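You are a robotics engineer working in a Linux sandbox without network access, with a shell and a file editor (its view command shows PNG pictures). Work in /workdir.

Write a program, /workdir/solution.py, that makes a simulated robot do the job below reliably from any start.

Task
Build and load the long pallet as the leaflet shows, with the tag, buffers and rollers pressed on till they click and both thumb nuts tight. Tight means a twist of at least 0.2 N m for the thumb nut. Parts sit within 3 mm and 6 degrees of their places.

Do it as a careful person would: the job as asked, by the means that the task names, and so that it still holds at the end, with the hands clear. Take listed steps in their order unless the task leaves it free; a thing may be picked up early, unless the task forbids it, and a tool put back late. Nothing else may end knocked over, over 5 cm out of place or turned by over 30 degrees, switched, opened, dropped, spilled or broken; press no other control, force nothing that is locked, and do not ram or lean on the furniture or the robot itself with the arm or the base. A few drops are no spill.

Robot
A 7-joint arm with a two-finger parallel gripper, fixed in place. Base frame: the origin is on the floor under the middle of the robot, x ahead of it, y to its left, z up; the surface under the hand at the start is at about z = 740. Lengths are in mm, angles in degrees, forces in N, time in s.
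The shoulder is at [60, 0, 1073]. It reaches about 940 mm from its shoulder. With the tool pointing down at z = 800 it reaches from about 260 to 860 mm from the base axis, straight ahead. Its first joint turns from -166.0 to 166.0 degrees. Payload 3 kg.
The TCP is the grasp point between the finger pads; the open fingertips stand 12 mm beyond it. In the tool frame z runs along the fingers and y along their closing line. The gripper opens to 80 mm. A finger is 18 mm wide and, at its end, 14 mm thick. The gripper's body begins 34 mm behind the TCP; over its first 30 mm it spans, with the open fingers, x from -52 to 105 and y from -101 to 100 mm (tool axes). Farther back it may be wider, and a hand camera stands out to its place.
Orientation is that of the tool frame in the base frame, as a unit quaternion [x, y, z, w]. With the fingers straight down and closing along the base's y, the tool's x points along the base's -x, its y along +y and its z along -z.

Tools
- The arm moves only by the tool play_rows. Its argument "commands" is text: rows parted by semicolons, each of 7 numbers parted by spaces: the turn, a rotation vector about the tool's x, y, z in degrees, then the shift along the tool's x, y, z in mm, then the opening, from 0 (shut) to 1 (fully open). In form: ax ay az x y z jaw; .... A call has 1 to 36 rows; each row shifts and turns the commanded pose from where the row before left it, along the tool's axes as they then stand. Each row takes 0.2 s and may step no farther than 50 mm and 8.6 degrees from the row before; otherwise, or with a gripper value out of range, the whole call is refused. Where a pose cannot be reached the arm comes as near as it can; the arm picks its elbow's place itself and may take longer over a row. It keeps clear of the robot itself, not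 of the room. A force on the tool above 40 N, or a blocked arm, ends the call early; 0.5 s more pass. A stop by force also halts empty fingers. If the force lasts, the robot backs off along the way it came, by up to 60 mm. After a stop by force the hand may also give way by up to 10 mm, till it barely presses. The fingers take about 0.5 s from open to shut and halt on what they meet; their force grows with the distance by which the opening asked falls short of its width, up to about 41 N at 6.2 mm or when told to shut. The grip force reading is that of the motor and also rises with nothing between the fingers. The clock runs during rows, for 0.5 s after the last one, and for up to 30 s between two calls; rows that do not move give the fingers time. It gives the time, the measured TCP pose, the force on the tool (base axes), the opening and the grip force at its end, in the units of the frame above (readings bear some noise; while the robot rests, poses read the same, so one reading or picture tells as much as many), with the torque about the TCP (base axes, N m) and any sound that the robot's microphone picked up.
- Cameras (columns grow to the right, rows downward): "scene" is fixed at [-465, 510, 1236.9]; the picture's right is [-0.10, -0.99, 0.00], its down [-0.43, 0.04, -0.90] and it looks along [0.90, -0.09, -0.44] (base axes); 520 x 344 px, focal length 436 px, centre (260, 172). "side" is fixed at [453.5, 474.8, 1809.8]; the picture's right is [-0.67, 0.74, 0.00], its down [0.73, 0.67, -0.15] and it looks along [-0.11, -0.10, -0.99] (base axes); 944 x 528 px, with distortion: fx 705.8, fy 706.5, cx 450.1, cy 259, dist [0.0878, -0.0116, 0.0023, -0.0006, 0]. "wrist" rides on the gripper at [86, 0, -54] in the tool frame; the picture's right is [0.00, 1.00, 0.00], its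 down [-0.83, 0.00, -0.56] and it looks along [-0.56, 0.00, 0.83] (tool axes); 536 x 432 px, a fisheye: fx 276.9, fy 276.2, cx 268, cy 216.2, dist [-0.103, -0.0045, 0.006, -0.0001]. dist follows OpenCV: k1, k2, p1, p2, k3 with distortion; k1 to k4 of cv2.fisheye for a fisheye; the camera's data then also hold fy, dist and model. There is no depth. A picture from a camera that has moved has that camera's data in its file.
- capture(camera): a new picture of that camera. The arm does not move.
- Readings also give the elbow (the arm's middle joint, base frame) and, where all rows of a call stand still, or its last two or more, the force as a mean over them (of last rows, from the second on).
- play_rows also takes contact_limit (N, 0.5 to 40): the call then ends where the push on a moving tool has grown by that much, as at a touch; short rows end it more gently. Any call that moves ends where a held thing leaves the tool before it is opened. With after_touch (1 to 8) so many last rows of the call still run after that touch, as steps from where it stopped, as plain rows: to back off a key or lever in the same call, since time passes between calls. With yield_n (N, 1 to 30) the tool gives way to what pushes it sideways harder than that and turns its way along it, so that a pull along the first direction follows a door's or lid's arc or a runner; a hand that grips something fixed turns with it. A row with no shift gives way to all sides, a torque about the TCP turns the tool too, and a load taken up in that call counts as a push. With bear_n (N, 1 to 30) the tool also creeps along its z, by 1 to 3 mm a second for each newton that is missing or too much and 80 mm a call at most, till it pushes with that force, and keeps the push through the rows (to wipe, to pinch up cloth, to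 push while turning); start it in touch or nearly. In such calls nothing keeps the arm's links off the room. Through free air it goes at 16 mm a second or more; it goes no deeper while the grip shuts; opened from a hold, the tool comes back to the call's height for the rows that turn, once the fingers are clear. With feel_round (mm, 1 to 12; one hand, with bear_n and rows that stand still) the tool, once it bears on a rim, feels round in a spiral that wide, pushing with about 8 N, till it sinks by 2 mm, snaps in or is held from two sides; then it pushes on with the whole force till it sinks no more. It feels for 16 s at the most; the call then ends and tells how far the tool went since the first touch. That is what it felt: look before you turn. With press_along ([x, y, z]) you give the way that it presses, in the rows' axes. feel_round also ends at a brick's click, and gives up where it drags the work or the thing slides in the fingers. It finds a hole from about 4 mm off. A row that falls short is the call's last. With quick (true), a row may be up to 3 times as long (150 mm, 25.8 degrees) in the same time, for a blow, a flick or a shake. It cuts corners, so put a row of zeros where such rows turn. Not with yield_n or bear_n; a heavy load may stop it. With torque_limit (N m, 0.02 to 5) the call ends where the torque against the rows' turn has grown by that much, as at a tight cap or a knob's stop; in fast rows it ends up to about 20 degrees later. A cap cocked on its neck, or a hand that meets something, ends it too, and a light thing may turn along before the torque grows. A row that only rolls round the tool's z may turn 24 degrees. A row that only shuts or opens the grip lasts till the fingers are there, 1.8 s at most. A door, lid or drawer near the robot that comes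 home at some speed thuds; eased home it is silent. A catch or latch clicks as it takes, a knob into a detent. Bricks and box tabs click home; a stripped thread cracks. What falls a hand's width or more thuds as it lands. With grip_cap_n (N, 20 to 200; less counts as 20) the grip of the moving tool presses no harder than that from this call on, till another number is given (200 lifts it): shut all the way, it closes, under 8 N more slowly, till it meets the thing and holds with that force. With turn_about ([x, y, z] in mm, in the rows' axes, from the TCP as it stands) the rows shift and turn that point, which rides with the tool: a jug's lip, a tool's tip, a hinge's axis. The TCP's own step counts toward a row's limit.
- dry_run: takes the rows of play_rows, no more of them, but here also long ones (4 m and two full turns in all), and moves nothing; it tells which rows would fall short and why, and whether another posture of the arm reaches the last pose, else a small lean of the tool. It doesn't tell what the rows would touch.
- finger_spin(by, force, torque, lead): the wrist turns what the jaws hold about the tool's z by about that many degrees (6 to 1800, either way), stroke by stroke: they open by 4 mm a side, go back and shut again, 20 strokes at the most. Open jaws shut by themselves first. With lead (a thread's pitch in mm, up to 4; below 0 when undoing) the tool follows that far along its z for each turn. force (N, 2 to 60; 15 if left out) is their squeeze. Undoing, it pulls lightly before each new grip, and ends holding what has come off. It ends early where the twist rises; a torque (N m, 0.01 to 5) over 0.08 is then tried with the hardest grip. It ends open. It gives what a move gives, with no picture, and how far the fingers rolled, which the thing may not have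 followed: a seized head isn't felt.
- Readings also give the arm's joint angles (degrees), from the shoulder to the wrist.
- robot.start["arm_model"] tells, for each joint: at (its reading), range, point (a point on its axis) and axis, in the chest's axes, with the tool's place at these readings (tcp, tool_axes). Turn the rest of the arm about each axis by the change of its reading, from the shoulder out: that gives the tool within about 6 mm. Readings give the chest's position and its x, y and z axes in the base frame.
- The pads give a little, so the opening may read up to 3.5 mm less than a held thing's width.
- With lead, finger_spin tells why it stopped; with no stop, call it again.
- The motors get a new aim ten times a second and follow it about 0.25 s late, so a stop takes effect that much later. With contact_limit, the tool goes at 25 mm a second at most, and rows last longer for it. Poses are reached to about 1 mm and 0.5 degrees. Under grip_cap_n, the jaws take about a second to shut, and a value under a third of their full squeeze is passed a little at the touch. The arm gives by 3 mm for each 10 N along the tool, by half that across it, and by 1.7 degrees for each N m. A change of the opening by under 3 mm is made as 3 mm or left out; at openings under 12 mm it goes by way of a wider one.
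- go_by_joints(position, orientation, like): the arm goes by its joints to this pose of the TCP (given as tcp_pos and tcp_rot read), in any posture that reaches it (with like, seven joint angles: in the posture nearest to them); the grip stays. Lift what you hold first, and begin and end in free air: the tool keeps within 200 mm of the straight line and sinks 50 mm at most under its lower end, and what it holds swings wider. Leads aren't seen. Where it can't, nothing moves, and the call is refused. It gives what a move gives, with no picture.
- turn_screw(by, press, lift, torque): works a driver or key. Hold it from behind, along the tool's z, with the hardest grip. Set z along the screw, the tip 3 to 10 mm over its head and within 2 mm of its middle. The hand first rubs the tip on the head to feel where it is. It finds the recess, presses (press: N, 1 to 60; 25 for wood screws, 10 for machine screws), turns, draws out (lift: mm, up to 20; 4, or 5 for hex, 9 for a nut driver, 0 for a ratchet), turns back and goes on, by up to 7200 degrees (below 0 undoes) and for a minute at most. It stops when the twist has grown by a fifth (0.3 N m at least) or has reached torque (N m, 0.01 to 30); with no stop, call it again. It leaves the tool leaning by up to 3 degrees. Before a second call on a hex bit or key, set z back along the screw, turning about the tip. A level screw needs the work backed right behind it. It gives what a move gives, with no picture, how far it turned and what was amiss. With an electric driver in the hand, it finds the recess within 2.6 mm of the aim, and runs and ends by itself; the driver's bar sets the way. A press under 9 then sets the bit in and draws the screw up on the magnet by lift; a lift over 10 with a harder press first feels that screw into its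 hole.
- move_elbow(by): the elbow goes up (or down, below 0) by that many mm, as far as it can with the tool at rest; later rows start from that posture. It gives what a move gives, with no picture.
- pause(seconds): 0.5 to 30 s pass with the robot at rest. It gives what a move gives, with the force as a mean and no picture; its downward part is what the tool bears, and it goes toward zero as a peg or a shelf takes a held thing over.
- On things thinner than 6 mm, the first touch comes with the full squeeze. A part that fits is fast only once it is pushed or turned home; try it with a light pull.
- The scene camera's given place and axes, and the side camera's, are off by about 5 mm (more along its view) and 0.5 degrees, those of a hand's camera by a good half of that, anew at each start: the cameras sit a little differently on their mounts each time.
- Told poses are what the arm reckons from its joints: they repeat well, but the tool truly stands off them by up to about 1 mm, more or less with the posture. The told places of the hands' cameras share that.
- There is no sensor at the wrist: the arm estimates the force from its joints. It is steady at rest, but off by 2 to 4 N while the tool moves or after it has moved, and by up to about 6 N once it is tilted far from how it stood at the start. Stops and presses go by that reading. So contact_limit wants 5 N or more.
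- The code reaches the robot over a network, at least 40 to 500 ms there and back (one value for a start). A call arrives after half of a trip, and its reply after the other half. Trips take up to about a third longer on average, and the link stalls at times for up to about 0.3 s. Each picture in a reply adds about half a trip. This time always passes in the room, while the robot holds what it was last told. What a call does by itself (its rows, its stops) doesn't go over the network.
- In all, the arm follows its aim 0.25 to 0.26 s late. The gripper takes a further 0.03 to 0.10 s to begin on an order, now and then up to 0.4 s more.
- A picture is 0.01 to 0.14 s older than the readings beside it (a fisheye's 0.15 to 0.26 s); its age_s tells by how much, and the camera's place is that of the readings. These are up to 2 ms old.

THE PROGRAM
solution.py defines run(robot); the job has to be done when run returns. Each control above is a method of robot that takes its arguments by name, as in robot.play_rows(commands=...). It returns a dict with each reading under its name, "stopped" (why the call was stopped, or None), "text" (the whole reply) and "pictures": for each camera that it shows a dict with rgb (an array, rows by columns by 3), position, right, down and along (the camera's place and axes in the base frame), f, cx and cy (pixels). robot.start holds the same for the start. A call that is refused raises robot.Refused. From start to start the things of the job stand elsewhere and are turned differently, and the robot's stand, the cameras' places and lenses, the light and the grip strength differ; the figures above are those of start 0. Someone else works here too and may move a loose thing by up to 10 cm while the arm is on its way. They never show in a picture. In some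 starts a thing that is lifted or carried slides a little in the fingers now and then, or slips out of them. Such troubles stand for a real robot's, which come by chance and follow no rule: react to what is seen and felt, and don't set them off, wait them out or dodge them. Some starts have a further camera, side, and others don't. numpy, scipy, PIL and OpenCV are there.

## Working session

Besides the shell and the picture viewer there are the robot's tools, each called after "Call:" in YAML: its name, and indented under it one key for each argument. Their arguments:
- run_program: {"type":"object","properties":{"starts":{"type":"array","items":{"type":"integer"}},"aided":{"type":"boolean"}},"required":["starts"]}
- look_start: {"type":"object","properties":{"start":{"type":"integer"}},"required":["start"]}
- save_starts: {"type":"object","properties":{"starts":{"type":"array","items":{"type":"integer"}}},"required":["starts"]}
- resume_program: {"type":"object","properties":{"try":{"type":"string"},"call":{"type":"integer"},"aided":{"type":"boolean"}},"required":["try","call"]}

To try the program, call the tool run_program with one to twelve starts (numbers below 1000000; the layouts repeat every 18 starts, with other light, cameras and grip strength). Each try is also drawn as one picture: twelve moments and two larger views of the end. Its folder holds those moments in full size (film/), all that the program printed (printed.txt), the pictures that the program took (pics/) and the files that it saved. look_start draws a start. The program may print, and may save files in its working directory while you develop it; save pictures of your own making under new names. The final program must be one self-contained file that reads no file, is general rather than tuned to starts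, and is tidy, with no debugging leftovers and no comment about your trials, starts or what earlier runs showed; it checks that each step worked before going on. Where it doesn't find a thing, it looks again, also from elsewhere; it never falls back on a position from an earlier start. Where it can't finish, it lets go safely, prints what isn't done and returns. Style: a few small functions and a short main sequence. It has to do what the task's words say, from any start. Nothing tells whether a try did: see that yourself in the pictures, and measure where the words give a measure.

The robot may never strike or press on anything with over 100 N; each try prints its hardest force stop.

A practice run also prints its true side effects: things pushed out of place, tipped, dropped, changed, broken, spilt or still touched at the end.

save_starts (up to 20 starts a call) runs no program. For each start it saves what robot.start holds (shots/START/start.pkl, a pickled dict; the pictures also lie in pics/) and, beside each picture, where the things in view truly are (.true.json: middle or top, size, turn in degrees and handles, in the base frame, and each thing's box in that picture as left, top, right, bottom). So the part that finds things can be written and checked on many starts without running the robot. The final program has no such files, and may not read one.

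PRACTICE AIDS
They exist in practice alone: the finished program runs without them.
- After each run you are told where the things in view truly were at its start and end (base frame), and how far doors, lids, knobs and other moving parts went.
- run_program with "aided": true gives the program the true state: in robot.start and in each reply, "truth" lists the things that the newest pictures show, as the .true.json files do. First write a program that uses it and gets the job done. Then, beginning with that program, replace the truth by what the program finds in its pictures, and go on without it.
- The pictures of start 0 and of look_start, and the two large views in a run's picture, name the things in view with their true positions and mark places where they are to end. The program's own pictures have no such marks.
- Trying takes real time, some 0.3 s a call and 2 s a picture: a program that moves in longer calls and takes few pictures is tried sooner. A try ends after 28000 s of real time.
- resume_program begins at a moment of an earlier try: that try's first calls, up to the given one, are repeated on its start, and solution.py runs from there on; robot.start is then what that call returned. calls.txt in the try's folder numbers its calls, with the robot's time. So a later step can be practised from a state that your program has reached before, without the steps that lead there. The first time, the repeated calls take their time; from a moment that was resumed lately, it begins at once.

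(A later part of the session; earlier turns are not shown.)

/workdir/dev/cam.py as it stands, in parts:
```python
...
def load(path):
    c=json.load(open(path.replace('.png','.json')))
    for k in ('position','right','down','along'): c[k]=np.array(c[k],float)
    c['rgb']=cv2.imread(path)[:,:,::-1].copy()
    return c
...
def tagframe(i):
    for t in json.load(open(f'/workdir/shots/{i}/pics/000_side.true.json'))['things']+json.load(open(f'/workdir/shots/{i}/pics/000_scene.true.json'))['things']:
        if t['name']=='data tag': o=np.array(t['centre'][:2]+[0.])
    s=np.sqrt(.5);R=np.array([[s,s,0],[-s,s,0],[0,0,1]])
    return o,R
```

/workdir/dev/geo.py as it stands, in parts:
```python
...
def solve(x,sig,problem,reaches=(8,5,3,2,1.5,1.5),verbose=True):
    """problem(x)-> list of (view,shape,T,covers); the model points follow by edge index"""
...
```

View /workdir/tmp/m.png

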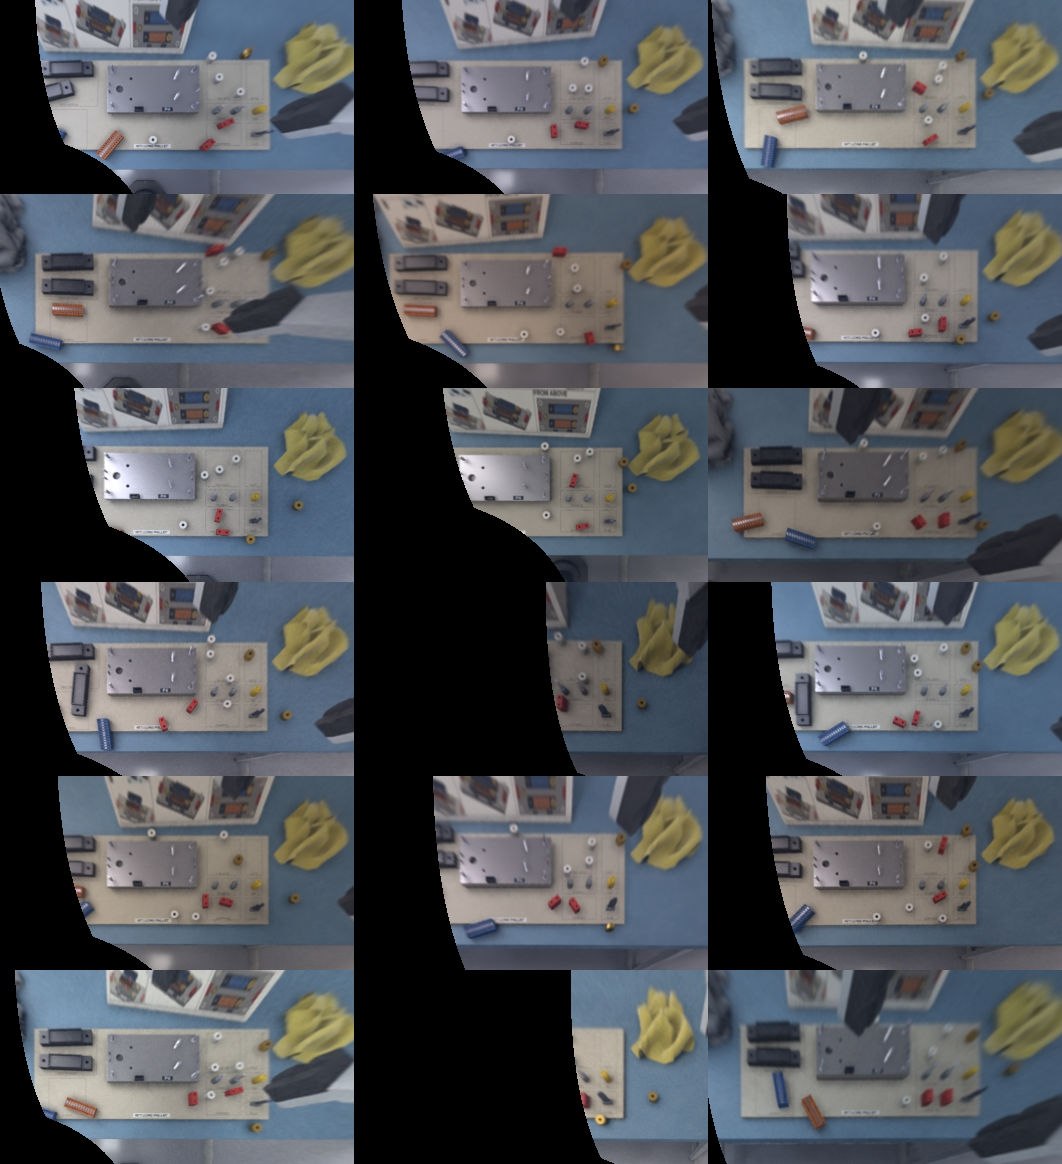

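```bash
cd /workdir
mkdir -p src; cat > src/10_geometry.py <<'E'
"""Builds and loads the long pallet, guided by edge models fitted to wrist pictures.

Lengths are in mm and angles in degrees. Poses are 4x4 matrices, in the base frame unless said.
"""
from dataclasses import dataclass, field

import cv2
import numpy as np
from numpy.linalg import inv, norm
from scipy.spatial.transform import Rotation

UP = np.array([0.0, 0.0, 1.0])


class Trouble(Exception):
    """A step did not work."""


# ---------------------------------------------------------------- geometry

def frame(pos=(0, 0, 0), turn=(0, 0, 0)):
    """The pose with this position and rotation vector."""
    T = np.eye(4)
    T[:3, :3] = cv2.Rodrigues(np.radians(np.asarray(turn, float)))[0]
    T[:3, 3] = pos
    return T


def spin(angle):
    return frame(turn=(0, 0, angle))


def at(T, points):
    return np.asarray(points, float) @ T[:3, :3].T + T[:3, 3]


def shifted(T, by):
    return frame(by) @ T


def turn_of(T):
    return Rotation.from_matrix(T[:3, :3]).as_rotvec(degrees=True)


def bearing(v):
    return np.degrees(np.arctan2(v[1], v[0]))


def angle_between(a, b):
    return np.degrees(np.arctan2(norm(np.cross(a, b)), np.dot(a, b)))


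def rect(w, h, x=0.0, y=0.0):
    return np.array([(-1, -1), (1, -1), (1, 1), (-1, 1)]) * (w / 2, h / 2) + (x, y)


def disc(d, x=0.0, y=0.0, n=24):
    a = np.arange(n) * 2 * np.pi / n
    return np.stack([np.cos(a), np.sin(a)], 1) * d / 2 + (x, y)


def grid(*axes):
    return np.stack(np.meshgrid(*axes, indexing="ij"), -1)


class Shape:
    """Convex prisms and marks on their faces, with their edges sampled into points."""

    def __init__(self, step=2.0):
        self.step = step
        self.solids = []
        self.edges = np.zeros((0, 13))  # point, direction, normals of both faces, sharpness

    def _edge(self, a, b, one, two, sharp, T):
        count = max(1, int(norm(b - a) / self.step))
        points = at(T, a + np.outer((np.arange(count) + 0.5) / count, b - a))
        axes = np.array([(b - a) / norm(b - a), one, two]) @ T[:3, :3].T
        rows = np.c_[points, np.tile(np.r_[axes.ravel(), sharp], (count, 1))]
        self.edges = np.vstack([self.edges, rows])

    def mark(self, outline, z, facing=1):
        for a, b in zip(outline, np.roll(outline, -1, 0)):
            self._edge(np.r_[a, z], np.r_[b, z], facing * UP, facing * UP, True, np.eye(4))
        return self

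    def prism(self, outline, low, high, T=np.eye(4), foot=True, sides=True):
        along = np.roll(outline, -1, 0) - outline
        out = np.c_[along[:, 1], -along[:, 0], np.zeros(len(along))] / norm(along, axis=1)[:, None]
        for i, (a, b) in enumerate(zip(outline, outline + along)):
            self._edge(np.r_[a, high], np.r_[b, high], out[i], UP, True, T)
            if foot:
                self._edge(np.r_[a, low], np.r_[b, low], out[i], -UP, True, T)
            if sides:
                self._edge(np.r_[a, low], np.r_[a, high], out[i], out[i - 1], out[i] @ out[i - 1] < 0.7, T)
        normals = np.vstack([out, UP, -UP]) @ T[:3, :3].T
        offsets = np.r_[(out[:, :2] * outline).sum(1), high, -low] + normals @ T[:3, 3]
        self.solids.append((normals, offsets, at(T, [(*a, z) for a in outline for z in (low, high)])))
        return self

    def corners(self):
        return np.vstack([corners for _, _, corners in self.solids])

    def gap(self, points):
        """How far the nearest of these points lies outside the shape; below 0 inside."""
        return min((points @ normals.T - offsets).max(1).min(initial=999) for normals, offsets, _ in self.solids)

    def hides(self, points, eye):
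        hidden = np.zeros(len(points), bool)
        for normals, offsets, _ in self.solids:
            rate = (eye - points) @ normals.T
            t = (offsets - 0.15 - points @ normals.T) / np.where(np.abs(rate) < 1e-9, 1e-9, rate)
            hidden |= np.where(rate < -1e-9, t, 0).max(1) < np.where(rate >= -1e-9, t, 1).min(1)
        return hidden

    def seen_edges(self, eye):
        e = self.edges
        sight = eye - e[:, :3]
        one, two = (sight * e[:, 6:9]).sum(1) > 0, (sight * e[:, 9:12]).sum(1) > 0
        e = e[np.where(e[:, 12] > 0, one | two, one != two)]
        return e[~self.hides(e[:, :3], eye), :6]

E
cat > src/20_shapes.py <<'E'

# ---------------------------------------------------------------- the kit

def pallet_shape():
    """The plate, with the origin in the middle of its top and y toward its back."""
    s = Shape(3).prism(rect(260, 132), -12, 0, foot=False, sides=False)
    s.mark(disc(21, -94), 0).mark(rect(30, 12, 40, -58), 0).prism(rect(25.2, 11.2, -40, -60), 0, 9)
    for j in (-1, 1):
        s.mark(disc(8.5, -62, 29 * j, 16), 0).prism(disc(7.8, 62, 29 * j, 16), 0, 24.3, foot=False)
        for i in (-1, 1):
            s.prism(disc(6.6, 114 * i, 50 * j, 16), 0, 18, foot=False)
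            s.prism(disc(13.7, 114 * i, 50 * j, 16), 0, 1.8, foot=False, sides=False)
            s.prism(disc(3.8, 122 * i, 10 * j, 12), 0, 13, foot=False)
    return s


def finger_shape(width, grow=0.0):
    """Both fingers in the tool frame, at this opening."""
    s = Shape(4)
    for side in (frame(turn=(0, -90, 0)), spin(180) @ frame(turn=(0, -90, 0))):
        tip = np.array([(-7.0, 0), (11.7, 0), (11.7, 14.3), (-7, 14.3)])
        shank = np.array([(-36.0, 12), (-23, 12), (-7, 5), (-7, 14.3), (-23, 26), (-36, 26)])
        for outline in (tip, shank):
            s.prism(outline + (0, width / 2), -9 - grow, 9 + grow, side)
    return s


PALLET = pallet_shape()
BOARD_SIZE, BOARD_MIDDLE = (700, 270), (0, -35)  # the kit board under the pallet, in the pallet's frame
BOARD_TOP, TABLE_TOP = -17.0, -25.0

E
cat > src/30_pictures.py <<'E'

# ---------------------------------------------------------------- pictures

class View:
    """A wrist picture. `told` is the camera's pose as told, `eye` as calibrated."""

    def __init__(self, picture, correction=np.eye(4), covers=()):
        self.rgb = cv2.GaussianBlur(picture["rgb"].astype(np.float32), (0, 0), 0.6)
        self.focal = np.array([picture["f"], picture.get("fy", picture["f"])])
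        self.centre = np.array([picture["cx"], picture["cy"]])
        self.lens = np.r_[np.asarray(picture["dist"], float)[::-1], 1]
        u, _, vt = np.linalg.svd(np.array([picture["right"], picture["down"], picture["along"]], float).T)
        self.told = frame(picture["position"])
        self.told[:3, :3] = u @ vt
        self.eye = self.told @ correction
        self.covers = list(covers)  # (shape, pose) of what is known to stand in the way

    def pixels(self, q):
        """Where points given in the camera's frame show."""
        r = np.hypot(q[..., 0], q[..., 1]) + 1e-9
        t = np.arctan2(r, q[..., 2])
        return q[..., :2] * (t * np.polyval(self.lens, t * t) / r)[..., None] * self.focal + self.centre

    def colours(self, px):
        px = px.astype(np.float32)
        return cv2.remap(self.rgb, px[..., 0], px[..., 1], cv2.INTER_LINEAR, borderMode=cv2.BORDER_REPLICATE)

    def shows(self, q, covers=()):
        """Which points (camera frame) lie within the lens's circle, above the hand and behind no cover."""
        px = self.pixels(q)
        x, y = np.moveaxis(px - self.centre, -1, 0)
        shown = (np.hypot(x, y) < 258) & (px[..., 1] > 6) & (y < 180 - x * x / 620) & (q[..., 2] > 0)
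        for shape, pose in [*self.covers, *covers]:
            T = inv(pose) @ self.eye
            shown[shown] = ~shape.hides(at(T, q[shown]), T[:3, 3])
        return shown

    def onto(self, points):
        """The colours seen at a sheet of points, and which of them are in view."""
        q = at(inv(self.eye), points)
        return self.colours(self.pixels(q)), self.shows(q)


def match_edges(view, shape, T, reach, covers):
    """For the shape's edges at T (camera frame): points, the pixels found for them, normals, strengths."""
    e = shape.seen_edges(inv(T)[:3, 3])
    e = e[view.shows(at(T, e[:, :3]), covers)]
    if not len(e):
        return np.zeros((0, 3)), np.zeros((0, 2)), np.zeros((0, 2)), np.zeros(0)
    px = view.pixels(at(T, e[:, :3]))
    along = view.pixels(at(T, e[:, :3] + 0.1 * e[:, 3:])) - px
    along /= norm(along, axis=1)[:, None] + 1e-12
    normal = along[:, ::-1] * (-1, 1)
    s = np.arange(-np.ceil(2 * reach) - 2, np.ceil(2 * reach) + 3) / 2
    line = px[:, None] + s[:, None] * normal[:, None]
    colour = sum(view.colours(line + k * along[:, None]) for k in (-1, 0, 1)) / 3
    slope = norm(colour[:, 2:] - colour[:, :-2], axis=2) / (colour.mean((1, 2))[:, None] + 60)
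    middle = slope[:, 1:-1]
    peak = np.where((middle >= slope[:, :-2]) & (middle > slope[:, 2:]), middle, 0)
    k = (np.sqrt(peak) * np.exp(-0.7 * (s[2:-2] / reach) ** 2)).argmax(1)
    i = np.arange(len(k))
    a, b, c = slope[i, k], slope[i, k + 1], slope[i, k + 2]
    found = s[k + 2] + 0.25 * np.clip((c - a) / (2 * b - a - c + 1e-9), -1, 1)
    return e[:, :3], px + found[:, None] * normal, normal, np.clip((peak[i, k] - 0.012) / 0.05, 0, 1)


def adjust(views, shape, poses, spread, reaches, covers=()):
    """Finds the x for which the shape at poses(x), one for each camera, lies on the pictures' edges.

    Returns x and the share of the shape's edges that the pictures bear out.
    """
    spread = np.asarray(spread, float)
    x = np.zeros(len(spread))
    for reach in reaches:
        matches = [match_edges(v, shape, T, reach, covers) for v, T in zip(views, poses(x))]
        strength = np.concatenate([m[3] for m in matches])
        if len(strength) < 12:
            return x, 0.0

        def misses(y):
            return np.concatenate([((v.pixels(at(T, points)) - px) * normal).sum(1)
                                   for v, T, (points, px, normal, _) in zip(views, poses(y), matches)])

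        miss = misses(x)
        J = np.stack([(misses(x + 1e-3 * unit) - miss) / 1e-3 for unit in np.eye(len(x))], 1)
        weight = strength
        for _ in range(6):
            step = -np.linalg.solve(J.T @ (J * weight[:, None]) + np.diag(spread ** -2),
                                    J.T @ (weight * miss) + x / spread ** 2)
            left = miss + J @ step
            weight = strength / (1 + (left / (0.4 * reach)) ** 2) ** 2
        x = x + step
    return x, float(np.mean(strength * np.exp(-(left / 0.8) ** 2)))


def fit(views, shape, pose, spread, reaches=(5, 3, 2, 1.5), covers=(), axes=np.eye(4)):
    """Refines a pose. The spread tells how far it may shift along, and turn about, the given axes."""
    pivot = axes.copy()
    pivot[:3, 3] = at(pose, shape.corners().mean(0))
    local = inv(pivot) @ pose
    to_camera = [inv(v.eye) @ pivot for v in views]
    x, quality = adjust(views, shape, lambda y: [T @ frame(y[:3], y[3:]) @ local for T in to_camera],
                        spread, reaches, covers)
    return pivot @ frame(x[:3], x[3:]) @ local, quality

E
cat > src/40_arm.py <<'E'

# ---------------------------------------------------------------- the arm

SHOULDER = np.array([60.0, 0.0, 1073.0])
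DOWN = frame(turn=(0, 180, 0))  # fingers down, the hand's camera looking toward +x
YAW_RANGE = (-110, 200)  # of the hand, against the arm's bearing


def hand_pose(pos, yaw, lean=0.0):
    """Fingers down, the camera looking toward `yaw` and the fingertips leaning that way."""
    return frame(pos, (0, 0, yaw)) @ DOWN @ frame(turn=(0, -lean, 0))


def slack(T):
    """How much farther the arm could stretch at this tool pose."""
    way = SHOULDER - at(T, (0, 0, -207))
    along = way @ T[:3, 2]
    return 719 - np.hypot(along, np.sqrt(way @ way - along ** 2) - 88)


def split_turn(T):
    """The tool's yaw against the arm's bearing, as the last joint takes it, and its lean after that yaw."""
    _, _, z, w = Rotation.from_matrix((T @ DOWN)[:3, :3]).as_quat()
    yaw = 2 * np.degrees(np.arctan2(z, w))
    middle = np.mean(YAW_RANGE)
    relative = (yaw - bearing(T[:3, 3] - SHOULDER) - middle + 180) % 360 - 180 + middle
    return relative, turn_of(spin(-yaw) @ T @ DOWN)


def in_reach(T, spare=6.0):
    return slack(T) > spare and YAW_RANGE[0] < split_turn(T)[0] < YAW_RANGE[1] and \
        norm(at(T, (0, 0, -207))[:2] - SHOULDER[:2]) > 260


def between(A, B, step=45.0):
    """Poses from A to B, each one row from the last, that keep the last joint within its range."""
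    (yaw_a, lean_a), (yaw_b, lean_b) = split_turn(A), split_turn(B)
    yaw_a, yaw_b = yaw_a + bearing(A[:3, 3] - SHOULDER), yaw_b + bearing(B[:3, 3] - SHOULDER)
    turn = abs(yaw_b - yaw_a) + norm(lean_b - lean_a)
    count = max(1, int(np.ceil(max(norm(B[:3, 3] - A[:3, 3]) / step, turn / 8.2))))
    return [frame(A[:3, 3] + f * (B - A)[:3, 3], (0, 0, yaw_a + f * (yaw_b - yaw_a)))
            @ frame(turn=lean_a + f * (lean_b - lean_a)) @ DOWN for f in np.arange(1, count + 1) / count]


class Arm:
    """Keeps the commanded pose (`aim`) and turns poses into rows."""

    def __init__(self, robot):
        self.robot = robot
        self.read(robot.start)
        self.aim = self.pose
        self.opening = self.width
        self.correction = np.eye(4)
        self.mount = inv(self.pose) @ View(robot.start["pictures"]["wrist"]).told

    def read(self, reply):
        self.reply = reply
        self.pose = frame(reply["tcp_pos"], Rotation.from_quat(reply["tcp_rot"]).as_rotvec(degrees=True))
        self.width = reply["gripper_width"]

    def play(self, poses, **options):
        """Runs through the poses. Returns why the arm was stopped, or None."""
        for first in range(0, len(poses), 36):
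            rows = []
            for T in poses[first:first + 36]:
                step = inv(self.aim) @ T
                rows.append(" ".join(f"{v:.4f}" for v in (*turn_of(step), *step[:3, 3], self.opening / 80)))
                self.aim = T
            self.read(self.robot.play_rows(commands="; ".join(rows), **options))
            if self.reply["stopped"] or "bear_n" in options or norm((self.aim - self.pose)[:3, 3]) > 15:
                self.aim = self.pose
                return self.reply["stopped"]
        return None

    def move(self, *targets, step=45.0, rest=0, **options):
        poses = [self.aim]
        for T in targets:
            poses += between(poses[-1], T, step)
        return self.play(poses[1:] + [poses[-1]] * rest, **options)

    def grip(self, opening, **options):
        self.opening = float(np.clip(opening, 0, 80))
        self.play([self.aim] * 2, **options)
        return self.width

    def look(self, picture=None):
        view = View(picture or self.robot.capture(camera="wrist")["pictures"]["wrist"], self.correction)
        view.tool = view.told @ inv(self.mount)
        view.covers = [(finger_shape(self.width, 1.5), view.tool)]
        return view

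E
cat > src/50_find.py <<'E'

# ---------------------------------------------------------------- finding the pallet

def warmth(rgb):
    """High on the beige board, low on the blue table."""
    return (rgb[..., 0] - rgb[..., 2]) / (rgb.sum(-1) + 30)


def pallet_guesses(view, table_z, cell=6.0):
    """Poses at which a grey plate lies on a beige board that lies on a blue table, best first."""
    middle = view.eye[:3, 3] + view.eye[:3, 2] * (table_z - view.eye[2, 3]) / view.eye[2, 2]
    span = np.arange(-100, 100) * cell
    points = grid(middle[0] + span, middle[1] + span, [table_z + 15])[:, :, 0]
    rgb, shown = view.onto(points)
    shown = shown.astype(np.float32)
    warm = np.clip(warmth(rgb), -0.15, 0.15) * shown
    guesses = []
    for yaw in range(0, 360, 4):
        x, y, _ = np.moveaxis(at(spin(-yaw), grid(span[25:-24], span[25:-24], [0])[:, :, 0]), -1, 0)
        plate = np.maximum(np.abs(x) - 130, np.abs(y) - 66)
        board = np.maximum(np.abs(x - BOARD_MIDDLE[0]) - BOARD_SIZE[0] / 2, np.abs(y - BOARD_MIDDLE[1]) - BOARD_SIZE[1] / 2)
        means = []
        for zone, least in ((plate < 0, 0.6), ((plate > 0) & (plate < 50) & (board < 0), 0.4), ((board > 0) & (board < 30), 0.3)):
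            kernel = (zone / zone.sum()).astype(np.float32)
            share = cv2.filter2D(shown, -1, kernel, borderType=cv2.BORDER_CONSTANT)
            total = cv2.filter2D(warm, -1, kernel, borderType=cv2.BORDER_CONSTANT)
            means.append(np.where(share > least, total / (share + 1e-6), np.nan))
        score = np.nan_to_num(np.maximum(means[1] - means[0], 0) * np.maximum(means[1] - means[2], 0))
        best = np.unravel_index(score.argmax(), score.shape)
        guesses.append((score[best], frame((*points[best][:2], table_z - TABLE_TOP), (0, 0, yaw))))
    return [pose for score, pose in sorted(guesses, key=lambda g: -g[0])[:4] if score > 0]


def spot_pallet(view, table_z):
    fits = [fit([view], PALLET, pose, (15, 15, 8, 0.3, 0.3, 4), (9, 7, 5, 3, 2, 1.5))
            for pose in pallet_guesses(view, table_z)]
    return max(fits, key=lambda f: f[1], default=(None, 0.0))

E
cat > build.sh <<'E'
#!/bin/bash
cd /workdir
cat src/*.py > solution.py
if [ -n "$1" ]; then cat dev/rec.py "$@" >> solution.py; fi
python3 -m py_compile solution.py
E
chmod +x build.sh
cat > dev/lib.py <<'E'
import glob,pickle,json,sys,time
exec(compile(''.join(open(f).read() for f in sorted(glob.glob('/workdir/src/*.py'))),'sol','exec'))
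from cam import tagframe
np.set_printoptions(suppress=True,linewidth=200,precision=2)
def true_pallet(i):
    o,R=tagframe(i%18);return frame(o+R@[-305,57,765],(0,0,-45))
def truth(i):
    T={}
    for c in ['side','wrist','scene']:
        for t in json.load(open(f'/workdir/shots/{i%18}/pics/000_{c}.true.json'))['things']: T[(t['name'],tuple(t['centre']))]=t
    return [t for t in T.values() if 'board' not in t['name']]
def overlay(v,items,k=3,gain=1.3):
    im=cv2.resize(cv2.convertScaleAbs(v.rgb[:,:,::-1],alpha=gain),None,fx=k,fy=k,interpolation=cv2.INTER_CUBIC)
    for sh,P in items:
        T=inv(v.eye)@P;e=sh.seen_edges(inv(T)[:3,3]);q=at(T,e[:,:3]);q=q[v.shows(q)]
        for p in v.pixels(q): cv2.circle(im,tuple(int(round(x)) for x in ((p+.5)*k-.5)*8),5,(0,255,0),-1,cv2.LINE_AA,3)
    return im
E
cat > tmp/a.py <<'E'
import sys;sys.path.insert(0,'dev')
from lib import *
for i in range(18):
    s=pickle.load(open(f'shots/{i}/start.pkl','rb'));a=Arm(type('r',(),dict(start=s)));v=a.look(s['pictures']['wrist']);t=time.time()
    P,q=spot_pallet(v,740)
    if P is None: print(i,None);continue
    E=inv(true_pallet(i))@P;print(i,round(q,2),E[:3,3],turn_of(E),round(time.time()-t,1),round(fit([v],PALLET,P@spin(180),(15,15,8,.3,.3,4))[1],2),a.mount[:3,3],turn_of(a.mount))
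E
python3 tmp/a.py
```

```text
0 0.16 [610.93  21.49   2.14] [  0.     0.02 172.52] 1.7 0.13 [ 86.5    0.03 -54.9 ] [-26.74 -26.82  86.98]
1 0.15 [468.4  -44.71  -5.22] [  -0.03    0.08 -177.1 ] 1.7 0.14 [ 86.5  -0.2 -54.7] [-26.9  -26.82  87.11]
2 0.17 [620.69 -43.85  -6.7 ] [  0.06   0.   145.87] 1.7 0.17 [ 86.19   0.03 -55.27] [-26.74 -26.85  87.09]
3 0.27 [580.39  16.83   1.01] [  0.18   0.02 155.82] 1.6 0.25 [ 86.    0.1 -55. ] [-26.83 -26.77  86.98]
4 0.18 [473.15 -40.97  -5.74] [  -0.05    0.08 -178.58] 1.6 0.15 [ 86.3    0.14 -55.  ] [-26.78 -26.8   87.18]
5 0.17 [313.04 142.98   8.36] [ 0.04 -0.07  2.85] 1.5 0.18 [ 86.3   0.3 -55.2] [-26.83 -26.82  87.  ]
6 0.17 [296.76 156.76 -14.35] [-0.01  0.06 -4.15] 1.5 0.15 [ 86.5  -0.1 -54.9] [-26.74 -26.77  87.04]
7 0.13 [303.07 109.27   5.36] [-0.02 -0.08 21.56] 1.6 0.14 [ 86.2   -0.41 -55.  ] [-26.79 -26.66  87.09]
8 0.22 [362.75 174.34  -2.25] [ -0.02  -0.05 110.93] 1.6 0.23 [ 86.21  -0.19 -54.83] [-26.76 -26.82  87.08]
9 0.23 [293.32 123.08  17.83] [ 0.04 -0.14 -0.33] 1.6 0.23 [ 86.5   0.2 -55.2] [-26.92 -26.77  87.01]
10 0.23 [292.41 126.88   9.96] [ 0.03 -0.03 -1.78] 1.6 0.23 [ 85.8   0.  -54.9] [-26.78 -26.73  87.  ]
11 0.23 [288.26 137.4    1.73] [-0.03 -0.1  -4.9 ] 1.6 0.24 [ 86.3   0.2 -55.1] [-26.8  -26.79  87.16]
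12 0.66 [ 2.46  1.11 -1.98] [-0.    0.07 -0.12] 1.6 0.5 [ 86.21   0.1  -55.13] [-26.93 -26.82  87.08]
13 0.21 [290.92 146.55 -10.22] [  0.03   0.02 159.05] 1.5 0.22 [ 86.2   -0.23 -55.2 ] [-26.8  -26.87  87.17]
14 0.26 [306.46 131.49  13.  ] [-0.02 -0.13 -0.8 ] 1.5 0.26 [ 86.   -0.1 -55.1] [-26.71 -26.74  87.04]
15 0.27 [623.86  48.7   -8.47] [  -0.07   -0.02 -148.38] 1.4 0.28 [ 86.3    0.17 -55.  ] [-26.81 -26.8   87.1 ]
16 0.19 [279.02 148.87  -3.72] [-0.02 -0.12 -1.46] 1.5 0.17 [ 85.9   -0.06 -55.  ] [-26.81 -26.78  87.05]
17 0.15 [322.48 185.77  -2.96] [  0.04  -0.01 108.22] 1.4 0.14 [ 86.1   0.1 -55.2] [-26.85 -26.8   87.05]
```

```bash
cd /workdir; python3 - <<'E'
import re
s=open('src/50_find.py').read()
a=s.index("    warm = np.clip");b=s.index("        best = np.unravel")
s=s[:a]+'''    warm = warmth(rgb) * shown
    layers = np.dstack([shown, warm, warm ** 2])
    guesses = []
    for yaw in range(0, 360, 4):
        local = at(spin(-yaw), grid(span[30:-29], span[30:-29], [0])[:, :, 0])[..., :2]
        plate = (np.abs(local) - (130, 66)).max(-1)
        board = (np.abs(local - BOARD_MIDDLE) - np.divide(BOARD_SIZE, 2)).max(-1)
        means, scatter = [], 1e-4
        for zone, least in ((plate < 0, 0.7), ((0 < plate) & (plate < 50) & (board < 0), 0.4),
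                            ((0 < board) & (board < 30), 0.3)):
            sums = cv2.filter2D(layers, -1, (zone / zone.sum()).astype(np.float32), borderType=cv2.BORDER_CONSTANT)
            share = np.where(sums[..., 0] > least, sums[..., 0], np.nan)
            means.append(sums[..., 1] / share)
            scatter = scatter + np.abs(sums[..., 2] / share - means[-1] ** 2)
        score = np.nan_to_num(np.minimum(means[1] - means[0], means[0] - means[2]) / np.sqrt(scatter))
'''+s[b:]
open('src/50_find.py','w').write(s)
E
python3 tmp/a.py | cut -c1-80
```

```text
0 0.68 [-0.27 -5.17  2.94] [-0.36 -0.11  0.02] 2.0 0.52 [ 86.5    0.03 -54.9 ] [
1 0.65 [ 1.51 -1.09 -3.4 ] [-0.07  0.03  0.04] 2.1 0.49 [ 86.5  -0.2 -54.7] [-26
2 0.62 [ 0.91  2.88 -1.98] [0.21 0.07 0.04] 2.0 0.51 [ 86.19   0.03 -55.27] [-26
3 0.56 [-1.59 -3.77  3.05] [-0.14 -0.18 -0.06] 1.9 0.46 [ 86.    0.1 -55. ] [-26
4 0.56 [-1.48 -3.09  2.62] [0.04 0.12 0.3 ] 1.9 0.43 [ 86.3    0.14 -55.  ] [-26
5 0.6 [-0.16  0.04  6.48] [ 0.27 -0.03 -0.18] 1.9 0.5 [ 86.3   0.3 -55.2] [-26.8
6 0.76 [-1.41  0.84  1.96] [-0.03  0.04 -0.27] 2.1 0.6 [ 86.5  -0.1 -54.9] [-26.
7 0.68 [ 1.3  -0.67 -1.82] [-0.07  0.21  0.01] 2.0 0.51 [ 86.2   -0.41 -55.  ] [
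8 0.43 [ -3.3  -14.06   7.99] [0.73 0.46 0.48] 2.0 0.32 [ 86.21  -0.19 -54.83] [
9 0.71 [-0.28 -1.27 -3.46] [-0.09 -0.1   0.02] 2.0 0.56 [ 86.5   0.2 -55.2] [-26
10 0.23 [ 244.06 -238.58    2.54] [  0.03  -0.   -90.36] 2.1 0.22 [ 85.8   0.  -
11 0.71 [ 4.46 -0.15  0.08] [ 0.09 -0.08 -0.25] 1.9 0.55 [ 86.3   0.2 -55.1] [-2
12 0.66 [ 2.46  1.11 -1.98] [-0.    0.07 -0.12] 1.9 0.5 [ 86.21   0.1  -55.13] [
13 0.65 [5.86 1.85 2.06] [ 0.15  0.03 -0.29] 2.0 0.57 [ 86.2   -0.23 -55.2 ] [-2
14 0.71 [-0.91 -0.81 -0.66] [ 0.11 -0.04  0.18] 1.9 0.56 [ 86.   -0.1 -55.1] [-2
15 0.64 [-2.54 -2.65  3.66] [-0.06 -0.07 -0.22] 1.9 0.49 [ 86.3    0.17 -55.  ] 
16 0.16 [314.54 113.22  -5.16] [-0.03 -0.   -2.7 ] 1.9 0.15 [ 85.9   -0.06 -55. 
17 0.4 [ -2.34 -12.16   5.13] [ 0.   -0.14  0.  ] 1.9 0.39 [ 86.1   0.1 -55.2] [
```

```bash
cd /workdir; cat >> src/50_find.py <<'E'

def nearest_in_reach(T):
    """The pose itself, or one moved toward the robot till the arm reaches it."""
    inward = (SHOULDER - T[:3, 3]) * (1, 1, 0)
    while slack(T) < 12:
        T = shifted(T, 5 * inward / norm(inward))
    return T


def over(pallet, pos, yaw=0.0, lean=0.0, roll=0.0):
    """A hand pose given in the pallet's frame; at yaw 0 the camera looks toward the pallet's back."""
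    pose = hand_pose(at(pallet, pos), bearing(pallet[:3, 1]) + yaw, lean) @ frame(turn=(roll, 0, 0))
    return nearest_in_reach(pose)


def find_pallet(arm):
    """Looks from where the hand is, then round the robot; every find is checked from above."""
    table_z = 740.0
    scene = arm.robot.start["pictures"]["scene"]
    watched = scene["position"] + scene["along"] * (table_z - scene["position"][2]) / scene["along"][2]
    for turn in (None, 0, 35, -35, 70, -70):
        if turn is not None:
            yaw = bearing(watched - SHOULDER) + turn
            arm.move(hand_pose(at(frame(SHOULDER * (1, 1, 0), (0, 0, yaw)), (480, 0, 1070)), yaw), rest=1)
        pallet, quality = spot_pallet(arm.look(), table_z)
        if quality < 0.3:
            continue
        yaw = bearing(pallet[:3, 3] - SHOULDER)
        arm.move(nearest_in_reach(hand_pose(at(frame(pallet[:3, 3], (0, 0, yaw)), (-50, 0, 210)), yaw)), rest=1)
        view = arm.look()
        pallet, quality = max((fit([view], PALLET, pallet @ spin(a), (10, 10, 8, 0.3, 0.3, 3), (9, 7, 5, 3, 2, 1.5))
                               for a in (0, 180)), key=lambda f: f[1])
        if quality > 0.45:
            return pallet
    raise Trouble("the pallet was not found")


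def calibrate(arm, pallet):
    """Finds how the hand's camera truly sits from views of the pallet. Returns the pallet's pose."""
    views, mounts = [], []
    for pos, *angles in (((0, -5, 85), -80), ((-35, -10, 90), -10, 0, 22), ((0, -10, 80), 0, 20),
                         ((35, -10, 90), 10, 0, -22), ((0, -5, 85), 90), ((0, -60, 85), 160)):
        arm.move(over(pallet, pos, *angles), rest=2)
        views.append(arm.look())
        mounts.append(inv(arm.pose) @ views[-1].told)
    arm.mount = frame(np.mean(mounts, 0)[:3, 3], np.mean([turn_of(m) for m in mounts], 0))
    x, quality = adjust(views, PALLET,
                        lambda y: [inv(v.told @ frame(y[6:9], y[9:])) @ pallet @ frame(y[:3], y[3:6]) for v in views],
                        (8, 8, 8, 1, 1, 1, 4, 4, 5, 0.5, 0.5, 0.5), (14, 11, 8, 6, 4, 3, 2, 1.5, 1.5))
    if quality < 0.45:
        raise Trouble("the hand's camera could not be calibrated")
    arm.correction = frame(x[6:9], x[9:])
    return pallet @ frame(x[:3], x[3:6])

E
cat > dev/rec.py <<'E'


# ======== development only
import pickle, traceback
class Recorder:
    def __init__(self, robot):
        self._r=robot; self.start=robot.start; self.Refused=robot.Refused; self.log=[('start',{},robot.start)]
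    def __getattr__(self, name):
        f=getattr(self._r,name)
        def call(**kw):
            try: r=f(**kw)
            except Exception as e:
                self.log.append((name,kw,{'refused':str(e),'pictures':{}})); raise
            self.log.append((name,kw,r))
            if name not in ('capture',):
                extra={k:v for k,v in r.items() if k not in ('stopped','text','t','tcp_pos','tcp_rot','force','wrist_torque','gripper_width','grip_force','joint angles','elbow',"joints allow a turn about the tool's z of",'chest position','chest axes','truth','pictures','mean force')}
                note(' #%d'%(len(self.log)-1),name,len(kw.get('commands','').split(';')),{k:v for k,v in kw.items() if k!='commands'} or '','t',r.get('t'),r.get('tcp_pos'),'F',r.get('force'),'w',r.get('gripper_width'),r.get('grip_force'),r['stopped'] or '',extra or '')
            else: note(' #%d'%(len(self.log)-1),'capture')
            return r
        return call
def note(*a):
    with open('notes.txt','a') as f: print(*a,file=f)
def recorded(main):
    def run(robot):
        np.set_printoptions(suppress=True,linewidth=200,precision=2)
        rec=Recorder(robot)
        try: main(rec)
        finally: pickle.dump(rec.log,open('log.pkl','wb'))
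    return run
E
cat > dev/exp5.py <<'E'
@recorded
def run(robot):
    arm=Arm(robot)
    pallet=find_pallet(arm)
    pallet=calibrate(arm,pallet)
    note(pallet[:3,3],turn_of(pallet),arm.correction[:3,3],turn_of(arm.correction))
    for x in (390,250,90,-100,-290):
        arm.move(over(pallet,(x,-65,150)),rest=1);arm.look()
E
./build.sh dev/exp5.py
```

```text
(no output)
```

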